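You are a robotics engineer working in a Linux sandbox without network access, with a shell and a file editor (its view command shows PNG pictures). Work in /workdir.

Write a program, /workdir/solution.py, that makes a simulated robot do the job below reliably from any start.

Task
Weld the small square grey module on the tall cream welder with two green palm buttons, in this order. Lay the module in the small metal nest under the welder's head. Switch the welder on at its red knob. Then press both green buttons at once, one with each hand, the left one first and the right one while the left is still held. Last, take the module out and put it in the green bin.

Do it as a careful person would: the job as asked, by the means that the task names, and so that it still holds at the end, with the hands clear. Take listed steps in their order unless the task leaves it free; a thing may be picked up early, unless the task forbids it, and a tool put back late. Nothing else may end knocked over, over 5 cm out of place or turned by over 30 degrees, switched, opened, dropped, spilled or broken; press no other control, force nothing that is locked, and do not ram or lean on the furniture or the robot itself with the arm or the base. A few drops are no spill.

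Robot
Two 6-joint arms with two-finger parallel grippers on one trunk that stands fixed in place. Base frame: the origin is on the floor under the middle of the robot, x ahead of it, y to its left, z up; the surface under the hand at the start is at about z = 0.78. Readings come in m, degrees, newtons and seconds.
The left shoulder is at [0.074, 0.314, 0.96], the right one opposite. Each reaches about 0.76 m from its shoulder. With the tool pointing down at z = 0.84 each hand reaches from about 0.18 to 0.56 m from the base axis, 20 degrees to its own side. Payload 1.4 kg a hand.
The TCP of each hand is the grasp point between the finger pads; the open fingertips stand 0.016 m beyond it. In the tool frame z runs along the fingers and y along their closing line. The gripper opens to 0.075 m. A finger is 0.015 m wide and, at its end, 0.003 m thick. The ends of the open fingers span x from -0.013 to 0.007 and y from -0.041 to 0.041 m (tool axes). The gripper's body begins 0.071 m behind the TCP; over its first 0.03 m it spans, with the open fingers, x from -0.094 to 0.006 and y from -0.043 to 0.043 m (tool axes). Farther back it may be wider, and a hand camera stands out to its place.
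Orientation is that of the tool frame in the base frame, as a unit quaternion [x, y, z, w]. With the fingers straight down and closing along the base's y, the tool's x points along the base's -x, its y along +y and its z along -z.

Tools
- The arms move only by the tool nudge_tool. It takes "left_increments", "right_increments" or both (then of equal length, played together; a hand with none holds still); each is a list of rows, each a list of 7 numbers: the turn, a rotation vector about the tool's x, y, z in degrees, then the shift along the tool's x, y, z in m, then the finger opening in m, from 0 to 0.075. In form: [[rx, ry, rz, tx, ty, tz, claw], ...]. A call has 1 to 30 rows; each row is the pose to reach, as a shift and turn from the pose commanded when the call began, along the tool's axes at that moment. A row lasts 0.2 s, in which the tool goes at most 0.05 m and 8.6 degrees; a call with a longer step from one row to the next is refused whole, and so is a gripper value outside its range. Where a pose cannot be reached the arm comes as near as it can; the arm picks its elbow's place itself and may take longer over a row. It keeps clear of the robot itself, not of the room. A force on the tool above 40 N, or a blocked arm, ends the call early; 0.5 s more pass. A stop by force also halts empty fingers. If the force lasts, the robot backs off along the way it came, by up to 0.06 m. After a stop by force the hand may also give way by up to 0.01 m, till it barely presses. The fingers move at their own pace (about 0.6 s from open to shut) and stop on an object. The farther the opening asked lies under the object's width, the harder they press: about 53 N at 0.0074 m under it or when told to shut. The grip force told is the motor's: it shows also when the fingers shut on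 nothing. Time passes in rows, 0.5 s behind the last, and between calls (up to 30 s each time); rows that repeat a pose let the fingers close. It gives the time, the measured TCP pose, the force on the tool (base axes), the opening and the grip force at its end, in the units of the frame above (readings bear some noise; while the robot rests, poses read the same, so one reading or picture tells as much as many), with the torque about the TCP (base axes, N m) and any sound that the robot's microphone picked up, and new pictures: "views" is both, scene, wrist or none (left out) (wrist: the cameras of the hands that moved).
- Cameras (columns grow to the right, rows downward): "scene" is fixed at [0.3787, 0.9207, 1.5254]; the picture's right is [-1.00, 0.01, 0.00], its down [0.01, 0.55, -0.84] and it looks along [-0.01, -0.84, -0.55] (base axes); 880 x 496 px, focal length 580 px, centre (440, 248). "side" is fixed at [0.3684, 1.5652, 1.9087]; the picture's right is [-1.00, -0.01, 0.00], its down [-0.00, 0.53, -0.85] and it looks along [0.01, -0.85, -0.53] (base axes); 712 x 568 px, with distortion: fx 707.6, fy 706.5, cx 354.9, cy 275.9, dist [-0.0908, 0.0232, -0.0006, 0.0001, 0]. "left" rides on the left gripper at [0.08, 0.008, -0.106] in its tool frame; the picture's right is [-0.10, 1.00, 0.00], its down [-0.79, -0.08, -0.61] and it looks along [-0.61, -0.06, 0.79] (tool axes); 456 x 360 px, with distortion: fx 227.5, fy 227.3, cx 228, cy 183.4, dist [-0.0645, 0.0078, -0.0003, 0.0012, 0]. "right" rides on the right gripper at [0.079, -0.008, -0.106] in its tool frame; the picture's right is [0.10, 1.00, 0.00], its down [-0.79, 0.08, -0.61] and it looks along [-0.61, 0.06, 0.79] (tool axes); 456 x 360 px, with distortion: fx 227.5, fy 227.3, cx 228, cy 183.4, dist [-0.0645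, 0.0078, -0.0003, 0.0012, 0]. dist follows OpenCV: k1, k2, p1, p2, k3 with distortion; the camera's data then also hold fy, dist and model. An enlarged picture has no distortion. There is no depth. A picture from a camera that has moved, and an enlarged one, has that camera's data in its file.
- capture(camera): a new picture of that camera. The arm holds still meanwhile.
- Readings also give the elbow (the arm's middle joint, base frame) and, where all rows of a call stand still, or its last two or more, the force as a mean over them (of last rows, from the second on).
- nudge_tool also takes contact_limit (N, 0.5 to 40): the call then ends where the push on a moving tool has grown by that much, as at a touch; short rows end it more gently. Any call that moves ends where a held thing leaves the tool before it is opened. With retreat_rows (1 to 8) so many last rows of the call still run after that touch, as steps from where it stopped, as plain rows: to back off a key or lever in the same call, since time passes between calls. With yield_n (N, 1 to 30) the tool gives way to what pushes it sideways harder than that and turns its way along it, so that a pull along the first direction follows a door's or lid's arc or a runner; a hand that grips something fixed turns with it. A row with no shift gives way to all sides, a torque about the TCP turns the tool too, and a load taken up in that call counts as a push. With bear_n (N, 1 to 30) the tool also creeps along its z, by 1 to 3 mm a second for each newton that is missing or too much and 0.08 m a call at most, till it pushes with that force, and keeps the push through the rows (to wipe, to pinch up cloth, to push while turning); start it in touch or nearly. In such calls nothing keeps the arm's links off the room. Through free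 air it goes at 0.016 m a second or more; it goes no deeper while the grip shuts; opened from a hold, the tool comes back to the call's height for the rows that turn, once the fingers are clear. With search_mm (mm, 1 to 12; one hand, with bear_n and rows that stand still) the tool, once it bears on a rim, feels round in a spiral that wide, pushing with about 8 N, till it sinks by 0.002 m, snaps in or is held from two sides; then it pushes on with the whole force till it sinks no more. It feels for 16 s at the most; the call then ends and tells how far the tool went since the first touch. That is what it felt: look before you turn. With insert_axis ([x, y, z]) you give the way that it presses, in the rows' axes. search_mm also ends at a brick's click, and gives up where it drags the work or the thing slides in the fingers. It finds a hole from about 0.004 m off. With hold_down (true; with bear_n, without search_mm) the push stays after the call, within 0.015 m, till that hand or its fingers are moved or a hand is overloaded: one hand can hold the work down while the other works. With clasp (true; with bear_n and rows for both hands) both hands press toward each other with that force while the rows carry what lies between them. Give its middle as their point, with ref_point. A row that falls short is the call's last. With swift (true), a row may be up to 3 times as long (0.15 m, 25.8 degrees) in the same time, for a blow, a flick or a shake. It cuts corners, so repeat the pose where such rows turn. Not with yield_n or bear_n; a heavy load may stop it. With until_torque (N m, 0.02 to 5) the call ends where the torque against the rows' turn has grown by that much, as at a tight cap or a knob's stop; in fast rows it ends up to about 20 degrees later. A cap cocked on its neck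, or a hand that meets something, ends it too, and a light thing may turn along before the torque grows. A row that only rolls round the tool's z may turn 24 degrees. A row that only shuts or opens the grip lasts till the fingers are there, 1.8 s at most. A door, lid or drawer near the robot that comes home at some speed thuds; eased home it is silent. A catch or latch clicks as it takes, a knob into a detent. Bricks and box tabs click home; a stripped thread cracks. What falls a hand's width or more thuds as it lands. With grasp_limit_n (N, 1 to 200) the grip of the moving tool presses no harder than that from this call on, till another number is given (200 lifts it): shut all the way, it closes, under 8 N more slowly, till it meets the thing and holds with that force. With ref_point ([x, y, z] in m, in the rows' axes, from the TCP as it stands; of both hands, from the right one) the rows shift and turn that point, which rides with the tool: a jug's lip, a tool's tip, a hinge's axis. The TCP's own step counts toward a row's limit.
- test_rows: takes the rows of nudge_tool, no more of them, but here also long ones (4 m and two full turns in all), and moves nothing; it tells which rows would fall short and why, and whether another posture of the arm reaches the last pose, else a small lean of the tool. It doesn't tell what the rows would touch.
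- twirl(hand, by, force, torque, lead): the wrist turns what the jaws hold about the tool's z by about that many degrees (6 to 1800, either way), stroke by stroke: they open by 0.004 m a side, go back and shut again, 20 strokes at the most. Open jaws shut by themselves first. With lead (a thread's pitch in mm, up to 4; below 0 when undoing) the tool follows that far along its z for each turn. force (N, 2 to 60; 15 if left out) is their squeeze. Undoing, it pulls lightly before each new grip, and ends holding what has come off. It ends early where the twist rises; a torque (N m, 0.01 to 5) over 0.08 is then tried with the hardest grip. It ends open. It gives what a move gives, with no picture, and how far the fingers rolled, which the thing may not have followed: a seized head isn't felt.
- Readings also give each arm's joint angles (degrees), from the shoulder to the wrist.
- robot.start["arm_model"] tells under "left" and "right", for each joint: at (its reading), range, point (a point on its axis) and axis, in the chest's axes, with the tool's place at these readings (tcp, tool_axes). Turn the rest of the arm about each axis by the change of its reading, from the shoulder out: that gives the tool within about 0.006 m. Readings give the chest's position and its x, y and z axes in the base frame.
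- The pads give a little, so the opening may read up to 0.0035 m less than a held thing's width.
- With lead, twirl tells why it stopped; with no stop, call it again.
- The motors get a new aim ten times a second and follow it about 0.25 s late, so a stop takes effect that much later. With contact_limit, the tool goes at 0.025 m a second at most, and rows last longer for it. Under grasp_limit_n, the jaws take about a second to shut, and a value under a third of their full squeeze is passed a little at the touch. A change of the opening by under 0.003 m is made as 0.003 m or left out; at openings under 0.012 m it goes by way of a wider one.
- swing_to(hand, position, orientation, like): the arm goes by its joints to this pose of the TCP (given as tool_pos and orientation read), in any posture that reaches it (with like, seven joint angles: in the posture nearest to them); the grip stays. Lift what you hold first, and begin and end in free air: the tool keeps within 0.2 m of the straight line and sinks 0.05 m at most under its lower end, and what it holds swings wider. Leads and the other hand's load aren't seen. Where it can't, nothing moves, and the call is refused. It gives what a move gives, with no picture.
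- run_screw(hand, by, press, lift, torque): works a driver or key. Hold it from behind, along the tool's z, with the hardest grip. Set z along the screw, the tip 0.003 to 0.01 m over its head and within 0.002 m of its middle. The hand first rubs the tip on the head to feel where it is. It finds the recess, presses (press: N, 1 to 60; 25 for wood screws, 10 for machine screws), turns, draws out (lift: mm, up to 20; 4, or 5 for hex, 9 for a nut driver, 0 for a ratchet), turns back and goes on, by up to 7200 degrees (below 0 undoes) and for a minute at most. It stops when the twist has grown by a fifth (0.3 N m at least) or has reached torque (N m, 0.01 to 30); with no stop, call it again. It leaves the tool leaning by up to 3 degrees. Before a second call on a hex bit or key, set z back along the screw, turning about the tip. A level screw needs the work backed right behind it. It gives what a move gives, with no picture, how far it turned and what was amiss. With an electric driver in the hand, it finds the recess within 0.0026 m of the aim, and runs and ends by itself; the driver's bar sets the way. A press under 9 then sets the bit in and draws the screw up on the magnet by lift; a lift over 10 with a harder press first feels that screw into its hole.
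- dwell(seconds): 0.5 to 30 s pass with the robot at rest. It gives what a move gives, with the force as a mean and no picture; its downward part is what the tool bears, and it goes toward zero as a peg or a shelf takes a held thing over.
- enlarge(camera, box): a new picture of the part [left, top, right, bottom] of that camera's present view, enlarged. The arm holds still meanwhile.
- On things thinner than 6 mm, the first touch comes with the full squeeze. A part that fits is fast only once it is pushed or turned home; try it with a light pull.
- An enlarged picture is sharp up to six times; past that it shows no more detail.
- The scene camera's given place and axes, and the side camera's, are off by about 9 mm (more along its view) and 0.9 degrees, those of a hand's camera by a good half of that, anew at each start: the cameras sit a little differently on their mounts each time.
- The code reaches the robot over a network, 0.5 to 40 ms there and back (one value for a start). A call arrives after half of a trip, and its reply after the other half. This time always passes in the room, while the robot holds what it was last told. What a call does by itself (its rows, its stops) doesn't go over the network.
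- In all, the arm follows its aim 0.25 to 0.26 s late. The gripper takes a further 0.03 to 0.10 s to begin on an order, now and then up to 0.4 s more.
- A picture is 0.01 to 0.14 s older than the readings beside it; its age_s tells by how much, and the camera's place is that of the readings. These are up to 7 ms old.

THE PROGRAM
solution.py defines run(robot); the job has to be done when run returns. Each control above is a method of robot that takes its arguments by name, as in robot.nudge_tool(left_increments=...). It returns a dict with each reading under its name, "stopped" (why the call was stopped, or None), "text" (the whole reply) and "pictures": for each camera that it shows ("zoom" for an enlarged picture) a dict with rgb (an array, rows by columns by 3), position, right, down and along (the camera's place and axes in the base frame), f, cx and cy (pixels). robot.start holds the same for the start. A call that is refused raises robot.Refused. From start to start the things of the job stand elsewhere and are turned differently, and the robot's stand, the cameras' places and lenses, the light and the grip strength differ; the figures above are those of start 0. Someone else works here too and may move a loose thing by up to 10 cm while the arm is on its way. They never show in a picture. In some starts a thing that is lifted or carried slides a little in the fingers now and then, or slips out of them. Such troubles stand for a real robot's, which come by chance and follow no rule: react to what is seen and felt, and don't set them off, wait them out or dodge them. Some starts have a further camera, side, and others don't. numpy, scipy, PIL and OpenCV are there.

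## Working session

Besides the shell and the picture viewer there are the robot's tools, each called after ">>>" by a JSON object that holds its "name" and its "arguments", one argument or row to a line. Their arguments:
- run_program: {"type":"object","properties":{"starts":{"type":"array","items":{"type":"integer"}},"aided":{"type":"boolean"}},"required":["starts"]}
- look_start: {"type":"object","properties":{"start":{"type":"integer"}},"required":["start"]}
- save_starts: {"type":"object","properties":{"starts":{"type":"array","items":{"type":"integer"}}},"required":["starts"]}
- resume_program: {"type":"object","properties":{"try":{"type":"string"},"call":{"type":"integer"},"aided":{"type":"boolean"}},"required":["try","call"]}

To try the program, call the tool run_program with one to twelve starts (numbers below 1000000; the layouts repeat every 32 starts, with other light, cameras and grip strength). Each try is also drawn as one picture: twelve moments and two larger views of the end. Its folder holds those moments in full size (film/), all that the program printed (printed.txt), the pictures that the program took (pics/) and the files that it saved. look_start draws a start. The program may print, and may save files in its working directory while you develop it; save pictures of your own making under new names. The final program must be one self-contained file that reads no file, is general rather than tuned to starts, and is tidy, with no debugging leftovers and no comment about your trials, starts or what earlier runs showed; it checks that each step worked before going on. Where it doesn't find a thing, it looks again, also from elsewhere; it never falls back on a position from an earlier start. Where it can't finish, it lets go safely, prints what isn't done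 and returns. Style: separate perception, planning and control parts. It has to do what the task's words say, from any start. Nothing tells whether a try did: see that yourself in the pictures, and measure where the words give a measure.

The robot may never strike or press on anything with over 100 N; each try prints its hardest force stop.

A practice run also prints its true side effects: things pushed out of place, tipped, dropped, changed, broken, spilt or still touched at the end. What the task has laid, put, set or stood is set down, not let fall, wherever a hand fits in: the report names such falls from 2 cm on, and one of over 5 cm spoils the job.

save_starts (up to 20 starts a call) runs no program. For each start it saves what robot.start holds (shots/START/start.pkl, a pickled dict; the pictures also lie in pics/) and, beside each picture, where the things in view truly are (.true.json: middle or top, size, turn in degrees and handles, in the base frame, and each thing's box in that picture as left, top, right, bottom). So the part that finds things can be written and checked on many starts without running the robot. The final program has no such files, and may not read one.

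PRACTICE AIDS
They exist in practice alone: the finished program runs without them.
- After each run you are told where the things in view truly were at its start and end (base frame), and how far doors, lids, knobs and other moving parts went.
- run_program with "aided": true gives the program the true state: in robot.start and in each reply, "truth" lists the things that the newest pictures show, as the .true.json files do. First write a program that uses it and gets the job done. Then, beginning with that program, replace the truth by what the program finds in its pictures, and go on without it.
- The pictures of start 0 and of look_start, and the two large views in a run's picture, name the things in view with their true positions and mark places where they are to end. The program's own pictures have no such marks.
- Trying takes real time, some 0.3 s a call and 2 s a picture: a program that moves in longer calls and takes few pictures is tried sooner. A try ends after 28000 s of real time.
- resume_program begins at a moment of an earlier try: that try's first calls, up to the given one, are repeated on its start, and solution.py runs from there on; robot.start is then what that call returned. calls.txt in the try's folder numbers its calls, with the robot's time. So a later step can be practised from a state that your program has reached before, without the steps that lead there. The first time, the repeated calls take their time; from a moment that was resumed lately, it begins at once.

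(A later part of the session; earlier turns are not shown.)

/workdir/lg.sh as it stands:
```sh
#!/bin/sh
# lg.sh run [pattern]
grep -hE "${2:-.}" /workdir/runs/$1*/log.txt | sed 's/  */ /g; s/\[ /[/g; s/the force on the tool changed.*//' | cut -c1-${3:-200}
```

>>> {"name": "run_program", "arguments": {
  "starts": [12,16,20,18],
  "aided": true
}}

```text
start 12: the program ran to its end; ended at 341 s after 265 calls; force stops 0; side effects: none; picture: runs/050_start12/film.png
truly, at the start (base frame, m): switch module middle [0.67, 0.217, 0.79], turned -4.0 degrees; ultrasonic welder nest top [0.69, 0.0, 0.825], turned -90.0 degrees; ultrasonic welder power switch middle [0.639, 0.0, 1.07], turned to -0.0 degrees (shut 0.0, open 90.0); ultrasonic welder left palm button middle [0.64, 0.115, 0.822], slid to -0.0 (shut 0.0, open 0.004); ultrasonic welder right palm button middle [0.64, -0.115, 0.822], slid to -0.0 (shut 0.0, open 0.004); parts bin middle [0.683, -0.312, 0.81], turned 161.0 degrees; insulating tape middle [0.713, 0.36, 0.789], turned 0.0 degrees; ultrasonic welder tool middle [0.69, 0.0, 0.91], slid to -0.0 (shut 0.0, open 0.012); ultrasonic welder ram middle [0.69, 0.0, 1.008], slid to -0.0 (shut 0.0, open 0.06)
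truly, at the end (base frame, m): switch module middle [0.689, 0.0, 0.835], turned -1.0 degrees; ultrasonic welder nest top [0.69, 0.0, 0.825], turned -90.0 degrees; ultrasonic welder power switch middle [0.639, 0.0, 1.07], turned to -0.0 degrees (shut 0.0, open 90.0); ultrasonic welder left palm button middle [0.64, 0.115, 0.822], slid to -0.0 (shut 0.0, open 0.004); ultrasonic welder right palm button middle [0.64, -0.115, 0.822], slid to -0.0 (shut 0.0, open 0.004); parts bin middle [0.683, -0.312, 0.81], turned 161.0 degrees
truly, parts that move: ultrasonic welder power switch turns from 0 (shut) to 90 (open) degrees: -0 at the start, -0 to -0 on the way, -0 at the end; ultrasonic welder left palm button slides from 0 (shut) to 4 (open) mm: -0 at the start, -0 to -0 on the way, -0 at the end; ultrasonic welder right palm button slides from 0 (shut) to 4 (open) mm: -0 at the start, -0 to -0 on the way, -0 at the end; ultrasonic welder tool slides from 0 (shut) to 12 (open) mm: -0 at the start, -0 to -0 on the way, -0 at the end; ultrasonic welder ram slides from 0 (shut) to 60 (open) mm: -0 at the start, -0 to -0 on the way, -0 at the end
Done: tight.
Done: lay the module in the nest.

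start 16: the program ran to its end; ended at 266 s after 207 calls; force stops 0; side effects: none; picture: runs/050_start16/film.png
truly, at the start (base frame, m): switch module middle [0.564, 0.29, 0.79], turned 49.0 degrees; ultrasonic welder nest top [0.64, -0.05, 0.825], turned -90.0 degrees; ultrasonic welder power switch middle [0.589, -0.05, 1.07], turned to -0.0 degrees (shut 0.0, open 90.0); ultrasonic welder left palm button middle [0.59, 0.065, 0.822], slid to -0.0 (shut 0.0, open 0.004); ultrasonic welder right palm button middle [0.59, -0.165, 0.822], slid to -0.0 (shut 0.0, open 0.004); parts bin middle [0.66, -0.33, 0.81], turned -80.0 degrees; insulating tape middle [0.671, 0.31, 0.789], turned 0.0 degrees; ultrasonic welder tool middle [0.64, -0.05, 0.91], slid to -0.0 (shut 0.0, open 0.012); ultrasonic welder ram middle [0.64, -0.05, 1.008], slid to -0.0 (shut 0.0, open 0.06)
truly, at the end (base frame, m): switch module middle [0.636, -0.05, 0.835], turned 0.0 degrees; ultrasonic welder nest top [0.64, -0.05, 0.825], turned -90.0 degrees; ultrasonic welder power switch middle [0.589, -0.05, 1.07], turned to -0.0 degrees (shut 0.0, open 90.0); ultrasonic welder left palm button middle [0.59, 0.065, 0.822], slid to -0.0 (shut 0.0, open 0.004); ultrasonic welder right palm button middle [0.59, -0.165, 0.822], slid to -0.0 (shut 0.0, open 0.004); parts bin middle [0.66, -0.33, 0.81], turned -80.0 degrees; insulating tape middle [0.671, 0.31, 0.789], turned 0.0 degrees
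truly, parts that move: ultrasonic welder power switch turns from 0 (shut) to 90 (open) degrees: -0 at the start, -0 to -0 on the way, -0 at the end; ultrasonic welder left palm button slides from 0 (shut) to 4 (open) mm: -0 at the start, -0 to -0 on the way, -0 at the end; ultrasonic welder right palm button slides from 0 (shut) to 4 (open) mm: -0 at the start, -0 to -0 on the way, -0 at the end; ultrasonic welder tool slides from 0 (shut) to 12 (open) mm: -0 at the start, -0 to -0 on the way, -0 at the end; ultrasonic welder ram slides from 0 (shut) to 60 (open) mm: -0 at the start, -0 to -0 on the way, -0 at the end
Done: tight.
Done: lay the module in the nest.

start 20: the program ran to its end; ended at 267 s after 210 calls; force stops 0; side effects: none; picture: runs/050_start20/film.png
truly, at the start (base frame, m): switch module middle [0.626, 0.349, 0.79], turned 25.0 degrees; ultrasonic welder nest top [0.69, 0.1, 0.825], turned -90.0 degrees; ultrasonic welder power switch middle [0.639, 0.1, 1.07], turned to -0.0 degrees (shut 0.0, open 90.0); ultrasonic welder left palm button middle [0.64, 0.215, 0.822], slid to -0.0 (shut 0.0, open 0.004); ultrasonic welder right palm button middle [0.64, -0.015, 0.822], slid to -0.0 (shut 0.0, open 0.004); parts bin middle [0.68, -0.22, 0.81], turned 155.0 degrees; ultrasonic welder tool middle [0.69, 0.1, 0.91], slid to -0.0 (shut 0.0, open 0.012); ultrasonic welder ram middle [0.69, 0.1, 1.008], slid to -0.0 (shut 0.0, open 0.06); insulating tape middle [0.771, 0.46, 0.789], turned 0.0 degrees; cross screwdriver middle [0.65, -0.63, 0.795], turned 15.0 degrees
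truly, at the end (base frame, m): switch module middle [0.688, 0.098, 0.835], turned 0.0 degrees; ultrasonic welder nest top [0.69, 0.1, 0.825], turned -90.0 degrees; ultrasonic welder power switch middle [0.639, 0.1, 1.07], turned to -0.0 degrees (shut 0.0, open 90.0); ultrasonic welder left palm button middle [0.64, 0.215, 0.822], slid to -0.0 (shut 0.0, open 0.004); ultrasonic welder right palm button middle [0.64, -0.015, 0.822], slid to -0.0 (shut 0.0, open 0.004); parts bin middle [0.68, -0.22, 0.81], turned 155.0 degrees
truly, parts that move: ultrasonic welder power switch turns from 0 (shut) to 90 (open) degrees: -0 at the start, -0 to -0 on the way, -0 at the end; ultrasonic welder left palm button slides from 0 (shut) to 4 (open) mm: -0 at the start, -0 to -0 on the way, -0 at the end; ultrasonic welder right palm button slides from 0 (shut) to 4 (open) mm: -0 at the start, -0 to -0 on the way, -0 at the end; ultrasonic welder tool slides from 0 (shut) to 12 (open) mm: -0 at the start, -0 to -0 on the way, -0 at the end; ultrasonic welder ram slides from 0 (shut) to 60 (open) mm: -0 at the start, -0 to -0 on the way, -0 at the end
Done: tight.
Trying again: the module isn't where it was.
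Done: lay the module in the nest.

start 18: the program ran to its end; ended at 347 s after 248 calls; force stops 0; side effects: none; picture: runs/050_start18/film.png
truly, at the start (base frame, m): switch module middle [0.687, 0.386, 0.79], turned 0.0 degrees; ultrasonic welder nest top [0.69, 0.05, 0.825], turned -90.0 degrees; ultrasonic welder power switch middle [0.639, 0.05, 1.07], turned to -0.0 degrees (shut 0.0, open 90.0); ultrasonic welder left palm button middle [0.64, 0.165, 0.822], slid to -0.0 (shut 0.0, open 0.004); ultrasonic welder right palm button middle [0.64, -0.065, 0.822], slid to -0.0 (shut 0.0, open 0.004); parts bin middle [0.685, -0.224, 0.81], turned -151.0 degrees; ultrasonic welder tool middle [0.69, 0.05, 0.91], slid to -0.0 (shut 0.0, open 0.012); insulating tape middle [0.775, 0.41, 0.789], turned 0.0 degrees; ultrasonic welder ram middle [0.69, 0.05, 1.008], slid to -0.0 (shut 0.0, open 0.06)
truly, at the end (base frame, m): switch module middle [0.685, 0.237, 0.79], turned 8.0 degrees; ultrasonic welder nest top [0.69, 0.05, 0.825], turned -90.0 degrees; ultrasonic welder power switch middle [0.639, 0.05, 1.07], turned to -0.0 degrees (shut 0.0, open 90.0); ultrasonic welder left palm button middle [0.64, 0.165, 0.822], slid to -0.0 (shut 0.0, open 0.004); ultrasonic welder right palm button middle [0.64, -0.065, 0.822], slid to -0.0 (shut 0.0, open 0.004); parts bin middle [0.685, -0.224, 0.81], turned -151.0 degrees
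truly, parts that move: ultrasonic welder power switch turns from 0 (shut) to 90 (open) degrees: -0 at the start, -0 to -0 on the way, -0 at the end; ultrasonic welder left palm button slides from 0 (shut) to 4 (open) mm: -0 at the start, -0 to -0 on the way, -0 at the end; ultrasonic welder right palm button slides from 0 (shut) to 4 (open) mm: -0 at the start, -0 to -0 on the way, -0 at the end; ultrasonic welder tool slides from 0 (shut) to 12 (open) mm: -0 at the start, -0 to -0 on the way, -0 at the end; ultrasonic welder ram slides from 0 (shut) to 60 (open) mm: -0 at the start, -0 to -0 on the way, -0 at the end
Trying again: the module isn't where it was.
Done: tight.
Beginning the step again: the module couldn't be brought there.
Beginning the step again: the module couldn't be brought there.
Stopped: the module couldn't be brought there. Not done: lay the module in the nest.
```

```bash
cd /workdir && for s in 12 16 20 18; do ./lg.sh 050_start$s 'PLAN|PRINT|feel|STOP' 200 | sed -n '/PLAN case/p; /forced push/,$p' | head -24; echo; done
```

```text
[37 54] PLAN case 0.03 0 /workdir/runs/050_start12
[90 118] PLAN forced push 47.83914294180985
[103 135] feel left short 3.6 miss [-1.4 0.5 3.7] rot [-0.1 -0.2 0.1] TRUE [28. 235. -45.] yaw 0 tilt 0
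[106 140] feel left short -0.2 miss [2.9 -0.8 11. ] rot [0.2 -1.2 0.2] TRUE [28. 217. -45.] yaw 1 tilt 0
[129 173] PLAN forced push 28.938064102114552
[142 190] feel left short 6.1 miss [0.8 1.3 6.1] rot [-0.2 -0.6 -0. ] TRUE [28. 217. -45.] yaw 1 tilt 0
[145 194] feel left short 2.8 miss [1.8 1.4 8.5] rot [-0.4 -0.8 0.2] TRUE [29. 193. -45.] yaw 1 tilt 0
[151 199] PLAN forced push 5.311072931940698
[163 214] feel left short 1.9 miss [-1.5 -0.7 1.9] rot [-0. 0.2 0.1] TRUE [29. 193. -45.] yaw 1 tilt 0
[165 216] feel left short 1.9 miss [1.4 1.2 5.7] rot [-0.1 -0.9 -0. ] TRUE [29. 192. -45.] yaw 0 tilt 0
[173 226] PLAN tight now TRUE [29. 192. -45.] yaw 0 tilt 0
[173 226] PRINT Done: tight.
[180 234] PLAN push left tilt 52 heading 0 tip [0. -32.5 9. ] from [27.8 191.8] 0 by [-0.1 30. ] cost 2.6
[193 251] feel left short 0.1 miss [1.1 -0.7 0.1] rot [0.1 0.4 0.1] TRUE [29. 192. -45.] yaw 0 tilt 0
[196 255] feel left short 6.9 miss [2.7 -6.8 0.2] rot [1.2 -0.7 -0.1] TRUE [34. 213. -45.] yaw -8 tilt 0
[202 260] PLAN left tilt 49 yaw -9 -> [-133. 80. -45.] -0 cost 4.0 edge -0.20599999999999996 room 13.299999999999999 24.0
[212 272] feel left short 1.9 miss [0.7 1.1 1.9] rot [-0.1 -0.2 -0.2] TRUE [34. 214. -45.] yaw -9 tilt 0
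[222 288] feel left short 7.1 miss [1.6 -2.3 7. ] rot [0.2 -0.8 -0.4] TRUE [-132. 83. -45.] yaw 0 tilt 2
[231 297] PLAN left tilt 67 yaw 0 -> [0. 0. 0.] -0 cost 2.2 edge -0.20599999999999996 room 27.5 9.299999999999999
[243 310] feel left short 0.5 miss [0.6 -1.4 0.5] rot [-0. -0.2 -0. ] TRUE [-132. 83. -45.] yaw 1 tilt 0
[253 322] feel left short 7.7 miss [2. -1.2 7.5] rot [0.1 -0.5 -0.1] TRUE [-1. -1. 0.] yaw -1 tilt 0
[264 336] PRINT Done: lay the module in the nest.

[32 39] PLAN case 0.02 12 /workdir/runs/050_start16
[57 69] PLAN forced push 46.24815812081779
[67 85] feel left short 5.7 miss [1.9 -0.3 5.8] rot [0. -0.7 -0.2] TRUE [8. 232. -45.] yaw 14 tilt 0
[70 90] feel left short -0.6 miss [4.2 -1. 11.1] rot [0.2 -1.9 0.1] TRUE [14. 211. -45.] yaw 8 tilt 0
[76 96] PLAN forced push 23.078192765388565
[88 113] feel left short 5.4 miss [0.1 0.4 5.4] rot [0. -0.4 -0.2] TRUE [14. 211. -45.] yaw 8 tilt 0
[91 117] feel left short 0.5 miss [3. -0.9 9.8] rot [0.3 -1.4 0. ] TRUE [14. 207. -45.] yaw 8 tilt 0
[97 123] PLAN forced push 18.91807007131077
[110 141] feel left short 4.9 miss [-0.6 0.2 4.9] rot [0. -0.3 -0.1] TRUE [14. 207. -45.] yaw 8 tilt 0
[112 144] feel left short 1.7 miss [1.9 1. 5.9] rot [-0.1 -0.7 0. ] TRUE [17. 191. -45.] yaw 8 tilt 0
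[120 155] PLAN tight now TRUE [17. 191. -45.] yaw 8 tilt 0
[120 155] PRINT Done: tight.
[127 163] PLAN push left tilt 44 heading 7 tip [0. -32.5 9. ] from [18. 190.4] 7 by [-7.1 54.5] cost 2.6
[138 178] feel left short 5.4 miss [0.9 -0.3 5.4] rot [0.1 -0. -0.3] TRUE [17. 191. -45.] yaw 8 tilt 0
[142 185] feel left short 11.1 miss [5. -9.8 8.9] rot [1.8 -1.3 -0.5] TRUE [19. 232. -45.] yaw 4 tilt 0
[148 191] PLAN left tilt 36 yaw 3 -> [-133. 80. -45.] -0 cost 3.4 edge -0.20399999999999996 room 20.6 24.0
[157 201] feel left short 0.6 miss [-1.3 -0. 0.6] rot [0. 0.2 0.1] TRUE [19. 232. -45.] yaw 3 tilt 0
[164 213] feel left short 14.2 miss [-0. -0.2 14.3] rot [0.2 -0.6 -0.1] TRUE [-132. 88. -45.] yaw 1 tilt 2
[173 221] PLAN left tilt 67 yaw 0 -> [0. 0. 0.] -0 cost 2.2 edge -0.20399999999999996 room 27.5 9.299999999999999
[186 236] feel left short 2.4 miss [0.2 -1.8 2.5] rot [0.1 -0. 0.1] TRUE [-132. 88. -45.] yaw 1 tilt 0
[196 248] feel left short 8.3 miss [0.6 -2. 8.2] rot [0.2 -0.6 -0.5] TRUE [-4. -1. 0.] yaw 0 tilt 1
[206 260] PRINT Done: lay the module in the nest.

[35 44] PLAN case -0.03 0 /workdir/runs/050_start20
[62 75] PLAN forced push 46.708868589997536
[72 90] feel left short 2.5 miss [0.6 0.3 2.5] rot [-0.4 -0.1 -0. ] TRUE [-34. 234. -45.] yaw 0 tilt 0
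[75 95] feel left short 4.3 miss [2.2 4.3 -0.3] rot [-1.1 -0.3 0.4] TRUE [-33. 190. -45.] yaw -3 tilt 0
[83 105] PLAN tight now TRUE [-33. 190. -45.] yaw -3 tilt 0
[83 105] PRINT Done: tight.
[90 112] PLAN push left tilt 52 heading -3 tip [-14. -32.5 9. ] from [-32.2 189.2] -3 by [28.7 46.9] cost 3.1
[103 128] PRINT Trying again: the module isn't where it was.
[118 153] PLAN push left tilt 52 heading 0 tip [0. -32.5 9. ] from [42.1 189.5] 0 by [-0.1 30. ] cost 3.3
[129 169] feel left short 5.5 miss [2.3 0.6 5.5] rot [-0.1 -0.8 -0. ] TRUE [42. 190. -45.] yaw 0 tilt 0
[132 173] feel left short 11.4 miss [4.7 -10.5 5.1] rot [1.6 -1.2 -0.1] TRUE [45. 210. -45.] yaw -1 tilt 0
[139 179] PLAN left tilt 49 yaw -1 -> [-133. 80. -45.] -0 cost 4.8 edge -0.21999999999999997 room 12.0 24.0
[157 199] feel left short 1.7 miss [0.2 0.3 1.7] rot [-0.1 -0.4 -0.2] TRUE [44. 210. -45.] yaw -1 tilt 0
[169 217] feel left short 5.1 miss [0.4 0.2 5. ] rot [-0.1 -0.4 -0.2] TRUE [-136. 80. -45.] yaw 0 tilt 0
[177 226] PLAN left tilt 67 yaw -0 -> [0. 0. 0.] -0 cost 2.2 edge -0.21999999999999997 room 27.5 9.299999999999999
[189 239] feel left short 0.5 miss [0.5 0.7 0.5] rot [0.2 -0.2 -0.2] TRUE [-136. 80. -45.] yaw 0 tilt 0
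[199 251] feel left short 5.9 miss [2.2 0.3 5.7] rot [0.1 -0.8 -0.3] TRUE [-2. -2. 0.] yaw 0 tilt 0
[209 263] PRINT Done: lay the module in the nest.

[38 54] PLAN case 0.0 22 /workdir/runs/050_start18
[99 127] PLAN forced push 50.77506948025287
[110 143] feel left short 6.1 miss [2. 0.9 6.2] rot [-0. -0.8 0.1] TRUE [-20. 234. -45.] yaw 22 tilt 0
[114 149] feel left short -0.8 miss [4.3 -0.4 10.1] rot [0.1 -1.5 -0.1] TRUE [-19. 234. -45.] yaw 22 tilt 0
[137 182] PLAN forced push 49.67684393377499
[146 196] feel left short 0.7 miss [0.2 0.2 0.7] rot [0.1 0. 0.1] TRUE [-19. 234. -45.] yaw 22 tilt 0
[150 202] feel left short 1.0 miss [0.7 1.3 2. ] rot [-0.1 -0.3 0.3] TRUE [-5. 187. -45.] yaw 8 tilt 0
[159 214] PLAN tight now TRUE [-5. 187. -45.] yaw 8 tilt 0
[159 214] PRINT Done: tight.
[167 223] PRINT Beginning the step again: the module couldn't be brought there.
[204 280] PRINT Beginning the step again: the module couldn't be brought there.
[241 336] PRINT Stopped: the module couldn't be brought there. Not done: lay the module in the nest.
```

```bash
cd /workdir; ls; wc -l src/*.py; cat build.sh; cat x10.py
```

```text
__pycache__
ba.py
build.sh
debug.py
dev.py
dump.py
e1.py
e2.py
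e3.py
e4.py
e5.py
e6.py
exp.py
geo.py
geo2.py
geo3.py
geo4.py
geo5.py
lg.sh
lib.py
lint.py
mont.py
old
pics
runs
shots
slips.py
sm.sh
solution.py
src
start0
sub.py
t1.py
t10.py
t11.py
t12.py
t13.py
t14.py
t15.py
t16.py
t17.py
t18.py
t19.py
t2.py
t20.py
t21.py
t22.py
t23.py
t24.py
t25.py
t26.py
t27.py
t3.py
t30.py
t31.py
t32.py
t33.py
t34.py
t35.py
t36.py
t37.py
t38.py
t39.py
t4.py
t40.py
t41.py
t42.py
t43.py
t44.py
t45.py
t46.py
t47.py
t48.py
t49.py
t5.py
t50.py
t51.py
t52.py
t53.py
t54.py
t55.py
t56.py
t57.py
t58.py
t59.py
t6.py
t60.py
t61.py
t62.py
t63.py
t64.py
t65.py
t66.py
t67.py
t68.py
t69.py
t7.py
t8.py
t9.py
tmp
x1.py
x10.py
x2.py
x3.py
x4.py
x5.py
x6.py
x7.py
x8.py
x9.py
   111 src/a_geom.py
   182 src/b_model.py
   254 src/c_fit.py
   234 src/d_find.py
   104 src/e_kin.py
   451 src/f_plan.py
   205 src/g_hand.py
   230 src/h_look.py
   362 src/i_job.py
  2133 total
#!/bin/sh
cd /workdir; if [ "$1" = final ]; then cat src/*.py > solution.py; else cat src/*.py debug.py $1 > solution.py; fi; python3 -m py_compile solution.py

_CASES={12:(0.03,0),16:(0.02,12),20:(-0.03,0),18:(0.0,22),22:(0.04,-7),30:(-0.04,8)}
def _tight(scene):
    search(scene); inspect_module(scene)
    x,yaw=_CASES[int(os.getcwd().split('start')[-1])%32] if 'start' in os.getcwd() else list(_CASES.values())[int(abs(DBG.truth['switch module']['yaw']))%6]
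    _log('PLAN case',x,yaw,os.getcwd())
    hand=scene.hands['left']
    spot=scene.welder@upright((x-0.045*np.tan(np.radians(yaw)),0.235,-NEST_HEIGHT),yaw)
    bring(scene,lambda:[spot],FREE_GRIPS+FAR_GRIPS,(FACE_UP,),lambda _:gap_between(scene.module,spot)[0]<0.015)
    for _ in range(3):
        source=min(quarter_turns(scene.module),key=lambda t:abs(yaw_of(t))); length=(scene.local(source)[1,3]-0.1875)/np.cos(np.radians(yaw_of(source)))
        if length<0.003: break
        grip=tool_frame([0,MODULE_HALF+PUSH_GAP,PUSH_HEIGHT],-12-yaw_of(source)/2,50)@frame(-FINGERTIP)
        _log('PLAN forced push',length*1e3)
        try: push(scene,Transfer(hand,grip,source,source@frame((0,-length+0.0,0)),0,0,True))
        except Trouble as t: print('forced push:',t); let_go(scene,hand)
        inspect_module(scene,hand)
    rest(scene,[hand]); _log('PLAN tight now',_where(hand))
STEPS=(('tight',_tight),STEPS[0])
```

```bash
cd /workdir; cat src/f_plan.py
```

```text
# ---------------------------------------------------------------- planning: room, routes and grips

ARM_RADIUS = 0.05
AMPLE_ROOM, LEAST_ROOM = 0.02, 0.003
RELEASE_OPENING = 0.064
TIP_GAP, NEST_TIP_GAP, EDGE_TIP_GAP = 0.005, 0.0075, 0.032
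NEST_TILT, NEST_SETBACKS = 66.5, (0.017, 0.022, 0.027)
FREE_TILTS = (25.0, 31.0, 36.0, 40.0, 44.0, 49.0, 52.0)
EDGE_TILTS = (-20.0, -5.0, 10.0, 25.0, 40.0, 52.0, NEST_TILT)
RELEASE_COSTS = {0: 0.0, 30: 0.2, 45: 0.5, 62: 0.8, ON_EDGE: 4.0, FACE_DOWN: 10.0}
STAGE_X, PORCH_X = -0.133, -0.115
BIN_DOUBT, BIN_LEAN = 0.15, -30
FAR_ACROSS = 40.0
REGRASP_COST, REPLAN_COST, FAILURE_COST, LEAN_COST, PUSH_COST = 0.3, 0.3, 0.4, 1.0, 1.2
KNOB_OPENING, KNOB_HOVER = 0.04, 0.06
BUTTON_HOVER = 0.03
PUSH_GAP, PUSH_HEIGHT = 0.0065, 0.009


def skin(solids, spacing=0.01):
    """Points that cover the surfaces of convex solids."""
    points = []
    for corners in solids:
        for triangle in corners[ConvexHull(corners).simplices]:
            count = int(np.ptp(triangle, axis=0).max() / (0.6 * spacing)) + 1
            mixes = [(a, b, count - a - b) for a in range(count + 1) for b in range(count + 1 - a)]
            points.append(np.array(mixes) @ triangle / count)
    points = np.vstack(points)
    return np.vstack([*solids, points[np.unique(np.rint(points / spacing), axis=0, return_index=True)[1]]])


@functools.cache
def hand_skin(width):
    return skin([*gripper_solids(width), *camera_solids()])


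def box_distance(points, pose, boxes, resting):
    """How far points are from boxes at pose. Resting points may come down onto a box as near as they like."""
    local = apply(inverse(pose), points).astype(np.float32)
    nearest = np.full(points.shape[:-1], np.inf, np.float32)
    for low, high in np.sort(np.float32(boxes), axis=2).transpose(0, 2, 1):
        gaps = np.maximum(np.maximum(low - local, local - high), 0)
        squares = np.einsum("...i,...i->...", gaps, gaps)
        nearest = np.minimum(nearest, np.where(resting & (local[..., 2] > high[2] - 0.001), np.inf, squares))
    return np.sqrt(nearest)


class Scene:
    """What is known about the workplace."""

    def __init__(self, hands, welder):
        self.hands, self.welder = hands, welder
        self.module = self.bin = self.edge = None
        self.knob, self.stance = 0.0, FACE_UP
        self.fallen = self.ever_fallen = False
        self.failures = Counter()
        self.clutter = np.zeros(grid(*TABLE_PATCH, 0, CELL).shape[:2], bool)

    def local(self, pose):
        return inverse(self.welder) @ pose

    def nearer_hand(self, place):
        """The hand on this place's side of the welder; the left one looks after what is in front of it."""
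        return self.hands["left" if apply(inverse(self.welder), place)[1] > -0.12 else "right"]

    def note_table(self, edge, seen, odd):
        if self.edge is None:
            self.edge = edge
        cells = grid(*TABLE_PATCH, 0, CELL)
        self.clutter = np.where(seen, odd, self.clutter) & (cells[..., 0] > self.table_box()[0][0] + 0.02)
        if self.bin is not None:
            self.clutter &= np.any(np.abs(apply(inverse(self.local(self.bin)), cells)[..., :2]) > BIN_HALF, axis=-1)

    def table_box(self):
        front = TABLE_PATCH[0][0] if self.edge is None else self.edge
        return (front, 1.0), (-2.0, 2.0), (-0.2, -NEST_HEIGHT)

    def clutter_distance(self, points):
        """Clutter is only judged by colour, so it is shunned but never rules a move out."""
        local = apply(inverse(self.welder), points)
        cells = (local[..., :2] - [TABLE_PATCH[0][0], TABLE_PATCH[1][0]]) / CELL
        flat = cv2.distanceTransform((~self.clutter).astype(np.uint8), cv2.DIST_L2, 3) * CELL
        beside = map_coordinates(flat, np.moveaxis(cells, -1, 0), order=0, mode="nearest")
        return np.maximum(np.hypot(beside, np.maximum(local[..., 2] + NEST_HEIGHT - CLUTTER_TOP, 0)), LEAST_ROOM)

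    def room(self, hand, poses, width, grip=None, working=False):
        """For each pose of a hand its distance from all else, and the slack of its joints.

        grip is that of a carried module. A working hand may have its fingertips at a surface or round the module.
        """
        poses = np.asarray(poses)
        slack, balls = hand.arm.posture([hand.calibration.read(pose) for pose in poses])
        distance, reached = np.zeros(len(poses)), slack > -1
        shape = hand_skin(round(width, 3))
        if grip is not None:
            shape = np.vstack([shape, apply(inverse(grip), skin([module_solid(self.stance)]))])
        placed = shape @ poses[:, :3, :3].transpose(0, 2, 1) + poses[:, None, :3, 3]
        points = np.concatenate([placed, balls], axis=1)[reached]
        resting = np.r_[shape[:, 2] > -0.025, np.zeros(balls.shape[1], bool)] & working
        radii = np.r_[np.zeros(len(shape)), np.full(balls.shape[1], ARM_RADIUS)]
        things = [*self.things(), (self.welder, [self.table_box()])]
        things += [(other.pose, HAND_BOXES) for other in self.hands.values() if other is not hand and not working]
        if not working and grip is None:
            things.append((self.module, [module_box(self.stance)]))
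        gaps = [box_distance(points, pose, boxes, resting) for pose, boxes in things if pose is not None]
        distance[reached] = (np.minimum(np.min(gaps, axis=0), self.clutter_distance(points)) - radii).min(axis=1)
        return distance, slack

    def cost(self, hand, ways, width, grip=None, working=True):
        """Rates ways, each a few poses that a hand passes: 0 with room and reach to spare, inf if impossible."""
        distance, slack = (values.reshape(len(ways), -1).min(axis=1)
                           for values in self.room(hand, np.concatenate(ways), width, grip, working))
        cost = 4 * np.maximum(1 - distance / AMPLE_ROOM, 0) ** 2 + np.maximum(1 - slack / AMPLE_SLACK, 0) ** 2
        return np.where((distance >= LEAST_ROOM) & (slack >= 0), cost, np.inf)

    def from_bin(self, points):
        """How far points are from the ground that the bin stands on, seen from above."""
        if self.bin is None:
            return np.full(len(points), np.inf)
        return np.linalg.norm(np.maximum(np.abs(apply(inverse(self.bin), points)[:, :2]) - BIN_HALF, 0), axis=1)

    def exposure(self, hand, corners):
        """How far a hand goes low beside the bin, which may have been moved, or carries the module over the welder."""
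        points = np.array(in_steps([hand.pose, *corners], 0.01, 90))[:, :3, 3]
        exposed = (self.from_bin(points) < BIN_DOUBT) & (points[:, 2] < TABLE_Z + BIN_TOP + 0.05)
        if hand.grip is not None:
            local = apply(inverse(self.welder), points)
            exposed |= (local[:, 0] > PORCH_X) & (np.abs(local[:, 1]) < BASE_BOX[1][1] + MODULE_HALF)
        return np.linalg.norm(np.diff(points[:, :2], axis=0), axis=1) @ exposed[1:]

    def route(self, hand, goal):
        """Corners of a free way to goal, as little exposed, as low and as direct as there is room for.

        The way should keep as much room as there is at its ends, gain some if there is hardly any, and not take
        the joints to their limits.
        """
        ends = [self.local(hand.pose), self.local(goal)]
        width = hand.opening if hand.grip is None else 2 * MODULE_HALF
        at_ends, end_slack = self.room(hand, [hand.pose, goal], width, hand.grip)
        fronts = (np.inf, STAGE_X - 0.01) if hand.grip is not None else (np.inf, -0.16, -0.26)
        routes = [[goal]]
        for rise, front in itertools.product((0, 0.02, 0.05, 0.09, 0.15), fronts):
            height = max(end[2, 3] for end in ends) + rise
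            over = [frame([min(end[0, 3], front), end[1, 3], height], end[:3, :3]) for end in ends]
            routes.append([self.welder @ over[0], self.welder @ over[1], goal])
        best = (-np.inf, None)
        for corners in sorted(routes, key=lambda corners: self.exposure(hand, corners) // 0.03):
            poses = np.array(in_steps([hand.pose, *corners], 0.015, 6.0))
            distance, slack = self.room(hand, poses, width, hand.grip)
            from_ends = np.linalg.norm(poses[:, None, :3, 3] - [hand.pose[:3, 3], goal[:3, 3]], axis=-1)
            wanted = np.clip((at_ends + 0.2 * from_ends).min(axis=1), 0, np.clip(at_ends.min(), 0.01, AMPLE_ROOM))
            spare = min((distance - wanted).min(), 0.05 * (slack.min() - min(*end_slack, 0))) + 0.002
            if slack.min() > -1 and spare >= 0:
                return corners
            if slack.min() > -1 and spare > best[0] and np.all(distance[wanted > 0.004] > 0):
                best = (spare, corners)
        return best[1]

    def heading(self, hand, place):
        """The yaw in which a hand's arm points at a place."""
        way = place - hand.arm.points[0]
        return np.degrees(np.arctan2(way[1], way[0]))

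    def things(self):
        """The welder and, once it has been found, the bin, each as its pose and the boxes that it takes up."""
        return [(self.welder, welder_boxes())] + ([] if self.bin is None else [(self.bin, bin_boxes())])

    def solids(self):
        """The welder and the bin as convex solids in the base frame."""
        return [apply(pose, box(*sides)) for pose, boxes in self.things() for sides in boxes]

    def viewpoints(self, hand, place, distance):
        """Different poses from which a hand's camera has a place in the clear ahead of the fingertips, best first."""
        yaw = 0.5 * self.heading(hand, place)
        choices = list(itertools.product((1.0, 1.4, 2.0), (5, 18, 30, 42), (0, -20, 20, -40, 40)))
        poses = [tool_frame(place, yaw + turn, tilt) @ frame((0, 0, -distance * far)) for far, tilt, turn in choices]
        costs = np.abs(np.subtract(choices, (1, 28, 0))) @ [0.6, 0.01, 0.005]
        costs += self.cost(hand, [[pose] for pose in poses], hand.opening, working=False)
        marks = place + box((-MODULE_HALF, 0, MODULE_HALF), (-MODULE_HALF, MODULE_HALF), (0.005, MODULE_TOP))
        planes = [planes_of(solid) for solid in self.solids()]
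        costs += [3 * hidden_by((pose @ hand.mount)[:3, 3], marks, planes).mean() for pose in poses]
        chosen = []
        for index in np.argsort(costs):
            if np.isfinite(costs[index]) and all(gap_between(poses[index], other)[0] > 0.07 for other in chosen):
                chosen.append(poses[index])
        return chosen

    def approach(self, spot, grip):
        """The poses by which a hand comes down to the module at spot, the last one being the grip."""
        pose = spot @ grip
        if self.on_welder(spot):
            lifted = shifted(pose, [0, 0, 0.016])
            back = max(self.local(spot)[0, 3] - PORCH_X, 0.05)
            return [shifted(lifted, apply(upright((0, 0, 0), yaw_of(spot)), [-back, 0, 0])), lifted, pose]
        height = BIN_TOP + 0.03 if self.in_bin(spot) else 0.036
        return [shifted(pose, [0, 0, height * part]) for part in (1, 0)]

    def laid(self, pose):
        """The module's pose if it rests on whatever is under this pose; near a step, on the nearer of its levels."""
        x, y, z = self.local(pose)[:3, 3]
        levels = [max((zs[1] for xs, ys, zs in (BASE_BOX, NEST_BOX)
                       if xs[0] - margin < x < xs[1] + margin and abs(y) < ys[1] + margin), default=-NEST_HEIGHT)
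                  for margin in (-0.008, 0.008)]
        flat = upright(apply(self.welder, [x, y, min(levels, key=lambda level: abs(level - z))]), yaw_of(pose))
        return shifted(flat, [0, 0, BIN_FLOOR_Z * self.in_bin(flat)])

    def lowered(self, pose):
        """The module's pose if it comes straight down from this one, without turning, till it touches."""
        return shifted(pose, [0, 0, self.laid(pose)[2, 3] - apply(pose, module_solid(self.stance))[:, 2].min()])

    def could_lie(self, pose, stance):
        """Whether the module can rest at pose: held up by something, and not within the welder or a wall of the bin."""
        core = apply(self.laid(pose), skin([0.6 * module_solid(stance) + [0, 0, 0.008]], 0.005))
        free = all(box_distance(core, place, boxes, False).min() > 0 for place, boxes in self.things())
        on_table = self.local(pose)[0, 3] > self.table_box()[0][0]
        return free and on_table and gap_between(pose, self.laid(pose))[0] < 0.012

    def has_room_for(self, spot):
        """Whether the module can lie at spot on the table, clear of all else and of the table's edge."""
        points = apply(spot, skin([module_solid(self.stance)]) + [0, 0, 0.004])
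        gaps = [box_distance(points, place, boxes, False) for place, boxes in self.things()]
        return np.min([*gaps, self.clutter_distance(points)]) > LEAST_ROOM and self.local(spot)[0, 3] > STAGE_X - 0.01

    def on_welder(self, spot):
        return apply(self.local(spot), module_solid(self.stance))[:, 2].min() + NEST_HEIGHT > BASE_HEIGHT / 2

    def in_bin(self, spot):
        if self.bin is None:
            return False
        inside = (inverse(self.bin) @ spot)[:3, 3]
        return bool(np.all(np.abs(inside[:2]) < BIN_FLOOR) and inside[2] < BIN_TOP / 2)

    def in_nest(self, spot, tolerance):
        local = self.local(spot)
        square = self.stance == FACE_UP and abs(wrap(yaw_of(local), 90)) < 6
        return bool(square and np.all(np.abs(local[:3, 3]) < (tolerance, tolerance, 0.01)))


def grip_at(tilt, setback, gap):
    """The tool's pose in the module's frame, with the fingertips just clear of what the module lies on."""
    lean = np.radians(tilt)
    return tool_frame([-setback, 0, 0.016 * np.cos(lean) + 0.006 * np.sin(lean) + gap], 0, tilt)


NEST_GRIPS = [grip_at(NEST_TILT, setback, NEST_TIP_GAP) for setback in NEST_SETBACKS]
FREE_GRIPS = [grip_at(tilt, 0.008 * np.sin(np.radians(tilt)), TIP_GAP) for tilt in FREE_TILTS]
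FAR_GRIPS = [grip_at(tilt, 0.024, TIP_GAP) for tilt in (44.0, 52.0)]
EDGE_GRIPS = [grip_at(tilt, 0.008 * np.sin(np.radians(tilt)), EDGE_TIP_GAP) for tilt in EDGE_TILTS]


def quarter_turns(spot, within=80):
    """The module's frame as seen from each of its sides, if that way is within so many degrees of straight ahead."""
    turns = [spot @ upright((0, 0, 0), 90 * quarter) for quarter in range(4)]
    return [turn for turn in turns if abs(yaw_of(turn)) <= within]


def bin_spots(scene):
    """Places for the module on the bin's floor: level or, for the hand to reach farther, on its rear edge."""
    places = itertools.product(np.arange(-0.045, 0.046, 0.009), (0, -0.012, 0.012, -0.024, 0.024), (BIN_FLOOR_Z,))
    yaws = wrap(yaw_of(scene.bin) + np.arange(0, 180, 15), 180)
    level = [upright(apply(scene.bin, place), yaw) for place in places for yaw in yaws if abs(yaw) < 50]
    return level + [spot @ tipped(BIN_LEAN) for spot in level[::2]]


def stage_spots(scene, yaws=(0, -15, 15)):
    """Places on the table in front of the welder where the module can be set down to change grip or hand."""
    return [scene.welder @ upright((STAGE_X, y, -NEST_HEIGHT), yaw)
            for y in np.arange(-0.24, 0.25, 0.04) for yaw in yaws]


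def crowding_costs(scene, spots):
    """The module is better set down well away from the bin."""
    return 4 * np.maximum(1 - scene.from_bin(np.array(spots)[:, :3, 3]) / BIN_DOUBT, 0) ** 2


def leaning_costs(spots):
    return LEAN_COST * (np.array(spots)[:, 2, 2] < 0.99)


@dataclass
class Transfer:
    """One pick and place of the module, or one push; source and target are its frames as the hand sees them."""
    hand: object
    grip: np.ndarray
    source: np.ndarray
    target: np.ndarray
    cost: float
    end_stance: int
    pushes: bool = False

    def kind(self):
        return self.hand.side, round(tilt_of(self.grip)), self.pushes


def taking_costs(scene, hand, grip, spots):
    """Of two hands that can both take the module, the one that needn't reach across is preferred."""
    headings = np.abs([scene.heading(hand, spot[:3, 3]) for spot in spots])
    across = 0.002 * headings + 0.04 * np.maximum(headings - FAR_ACROSS, 0)
    return across + scene.cost(hand, [scene.approach(spot, grip) for spot in spots], WIDE_OPEN)


def putting_costs(scene, hand, grip, spots):
    return scene.cost(hand, [scene.approach(spot, grip) for spot in spots], RELEASE_OPENING, grip)


def carrying_costs(spot, others):
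    return np.array([REGRASP_COST + 2 * gap_between(spot, other)[0] for other in others])


def best_transfer(scene, hand, grip, targets, costs):
    """The cheapest transfer with this hand and grip, given what it costs to end at each of the targets."""
    sources = quarter_turns(scene.module)
    taking = taking_costs(scene, hand, grip, sources)
    costs = costs + carrying_costs(scene.module, targets) + grip_cost(grip)
    cost = taking.min() + costs.min()
    return Transfer(hand, grip, sources[np.argmin(taking)], targets[np.argmin(costs)], cost, scene.stance)


def cheapest(scene, transfers):
    """The best of the transfers, counting against each how often its like has just failed; None if none can be made."""
    return min((transfer for transfer in transfers if np.isfinite(transfer.cost)), default=None,
               key=lambda transfer: transfer.cost + FAILURE_COST * scene.failures[transfer.kind()])


def tilt_of(pose):
    return np.degrees(np.arccos(-pose[2, 2]))


def grip_cost(grip):
    """Upright grips are preferred, as they keep the camera off the table, and those near the module's middle."""
    return 0.7 * (1 + grip[2, 2]) + 200 * max(-grip[0, 3] - NEST_SETBACKS[0], 0)


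def plan_transfer(scene, targets, grips):
    """The next transfer that takes the module to one of the targets, straight or by way of the table."""
    stages, transfers = stage_spots(scene), []
    onward = np.full(len(stages), np.inf)
    for hand, grip in itertools.product(scene.hands.values(), grips):
        putting = putting_costs(scene, hand, grip, targets) + leaning_costs(targets)
        if np.isfinite(putting.min()):
            transfers.append(best_transfer(scene, hand, grip, targets, putting))
            rest = 1.5 * carrying_costs(targets[np.argmin(putting)], stages) + putting.min() + grip_cost(grip)
            onward = np.minimum(onward, taking_costs(scene, hand, grip, stages) + rest)
    onward += crowding_costs(scene, stages)
    first_grips = NEST_GRIPS if scene.on_welder(scene.module) else FREE_GRIPS + FAR_GRIPS
    for hand, grip in itertools.product(scene.hands.values(), first_grips):
        transfers.append(best_transfer(scene, hand, grip, stages, putting_costs(scene, hand, grip, stages) + onward))
    return cheapest(scene, transfers)


def least_taking_costs(scene, shifts):
    """What the best grip on the module would cost if it lay shifted by each of these."""
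    choices = itertools.product(scene.hands.values(), FREE_GRIPS + FAR_GRIPS, quarter_turns(scene.module))
    return np.min([taking_costs(scene, hand, grip, [shifted(side, shift) for shift in shifts]) + grip_cost(grip)
                   for hand, grip, side in choices], axis=0)


def best_push(scene, source, contact, target, onward):
    """The cheapest push on the module's side at contact, a point of its frame, given what follows from the target.

    The fingers' flanks may brush a wall, so the room is judged where their tips pass the module's top.
    """
    hand = scene.nearer_hand(source[:3, 3])
    choices = list(itertools.product((0.0045, 0), range(-36, 37, 12), FREE_TILTS[::2]))
    gaps = [np.sign(contact[1]) * (max(PUSH_GAP, 0.0003 * abs(turn)) + spare) for spare, turn, _ in choices]
    grips = [tool_frame(contact + [0, gap, PUSH_HEIGHT], turn, tilt) @ frame(-FINGERTIP)
             for gap, (_, turn, tilt) in zip(gaps, choices)]
    ways = [[scene.approach(source, grip)[0], shifted(source @ grip, [0, 0, 0.013]), target @ grip] for grip in grips]
    costs = onward + 0.5 * scene.cost(hand, ways, 0.0) + np.abs(np.subtract(choices, (0.0045, 0, 0))) @ [60, 0.005, 0.004]
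    return Transfer(hand, grips[np.argmin(costs)], source, target, costs.min(), scene.stance, pushes=True)


def plan_push(scene):
    """A push over the table with shut fingertips, if that frees a module which is hard to grip; else None."""
    if scene.stance == ON_EDGE or scene.on_welder(scene.module) or scene.in_bin(scene.module):
        return None
    staying = least_taking_costs(scene, [np.zeros(3)])[0] + FAILURE_COST * sum(scene.failures.values())
    if staying < PUSH_COST:
        return None
    contacts = box((0, -0.014, 0.014), (-MODULE_HALF, MODULE_HALF), (0,))
    moves = [(source, contact, source @ frame(-length * normed(contact)))
             for source, contact, length in itertools.product(quarter_turns(scene.module), contacts, (0.03, 0.055))]
    moves = [move for move in moves if all(scene.has_room_for(spot) for spot in between(move[0], move[2], 3))]
    if not moves:
        return None
    shifts = [target[:3, 3] - source[:3, 3] for source, _, target in moves]
    onward = PUSH_COST + 5 * np.linalg.norm(shifts, axis=1) + least_taking_costs(scene, shifts)
    pushes = [best_push(scene, *move, cost) for move, cost in zip(moves, onward) if cost < staying]
    return cheapest(scene, [push for push in pushes if push.cost < staying])


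def plan_righting(scene):
    """The next transfer that brings an overturned module nearer to lying face up, by tipping the hand that holds it.

    It is let go on the table, either flat, or on edge, or leaning so far that it sinks back onto its bottom.
    """
    flat = scene.on_welder(scene.module)
    if scene.stance == ON_EDGE:
        sources = [(scene.module, ON_EDGE), (scene.module @ upright((0, 0, 0), 180), -ON_EDGE)]
        grips = EDGE_GRIPS[-1:] if flat else EDGE_GRIPS[:-1]
    else:
        sources = [(source, -FACE_DOWN) for source in quarter_turns(scene.module)]
        grips = NEST_GRIPS[1:2] + ([] if flat else FREE_GRIPS[::2])
    spots, transfers = stage_spots(scene, range(-140, 141, 20)), []
    for hand, grip, (source, angle) in itertools.product(scene.hands.values(), grips, sources):
        taking = taking_costs(scene, hand, grip, [source])[0]
        for release, penalty in RELEASE_COSTS.items():
            change = tipped(np.copysign(release, angle)) @ inverse(tipped(angle))
            if np.isfinite(taking) and release <= scene.stance and tilt_of(change @ grip) < NEST_TILT + 1:
                targets = [spot @ change for spot in spots]
                costs = putting_costs(scene, hand, grip, targets) + carrying_costs(source, spots)
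                costs += taking + penalty + crowding_costs(scene, spots)
                stance = FACE_UP if release < TOPPLING_ANGLE else release
                transfers.append(Transfer(hand, grip, source, targets[np.argmin(costs)], costs.min(), stance))
    return cheapest(scene, transfers)


def plan_putting(scene, hand, spots, costs):
    """Those of the spots where a hand can set down the module that it holds, best first, adding to the given costs."""
    costs += leaning_costs(spots) + putting_costs(scene, hand, hand.grip, spots) + carrying_costs(hand.pose, spots)
    return [spots[index] for index in np.argsort(costs) if np.isfinite(costs[index])]


def plan_bin_spot(scene, hand, planned):
    """The planned spot in the bin, or another one if that is clearly better; None if there is none."""
    spots = [planned, *bin_spots(scene)]
    return next(iter(plan_putting(scene, hand, spots, REPLAN_COST * (np.arange(len(spots)) > 0))), None)


def plan_parking(scene, hand):
    spots = stage_spots(scene)
    return plan_putting(scene, hand, spots, crowding_costs(scene, spots))


def plan_turn(scene):
    """The hand that reaches the knob best, and its pose with the fingers round the knob's bar."""
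    start, end = (scene.welder @ tool_frame(KNOB, 0, 90, roll) for roll in (0, KNOB_ON))
    poses = [pose @ frame((0, 0, -back)) for pose in (start, end) for back in (0, KNOB_HOVER)]
    return max(scene.hands.values(), key=lambda hand: scene.room(hand, poses, KNOB_OPENING)[1].min()), start


def plan_press(scene, hand):
    """The pose in which a hand's shut fingertips touch the top of its button, or None."""
    top = apply(scene.welder, BUTTONS[hand.side])
    choices = list(itertools.product(range(20, 81, 6), (0, -12, 12, -24, 24)))
    poses = [tool_frame(top, scene.heading(hand, top) + turn, tilt) @ frame(-FINGERTIP) for tilt, turn in choices]
    costs = scene.cost(hand, [[shifted(pose, [0, 0, BUTTON_HOVER]), pose] for pose in poses], 0.0)
    costs += np.abs(choices) @ [0.006, 0.002]
    return poses[np.argmin(costs)] if np.isfinite(costs.min()) else None
```

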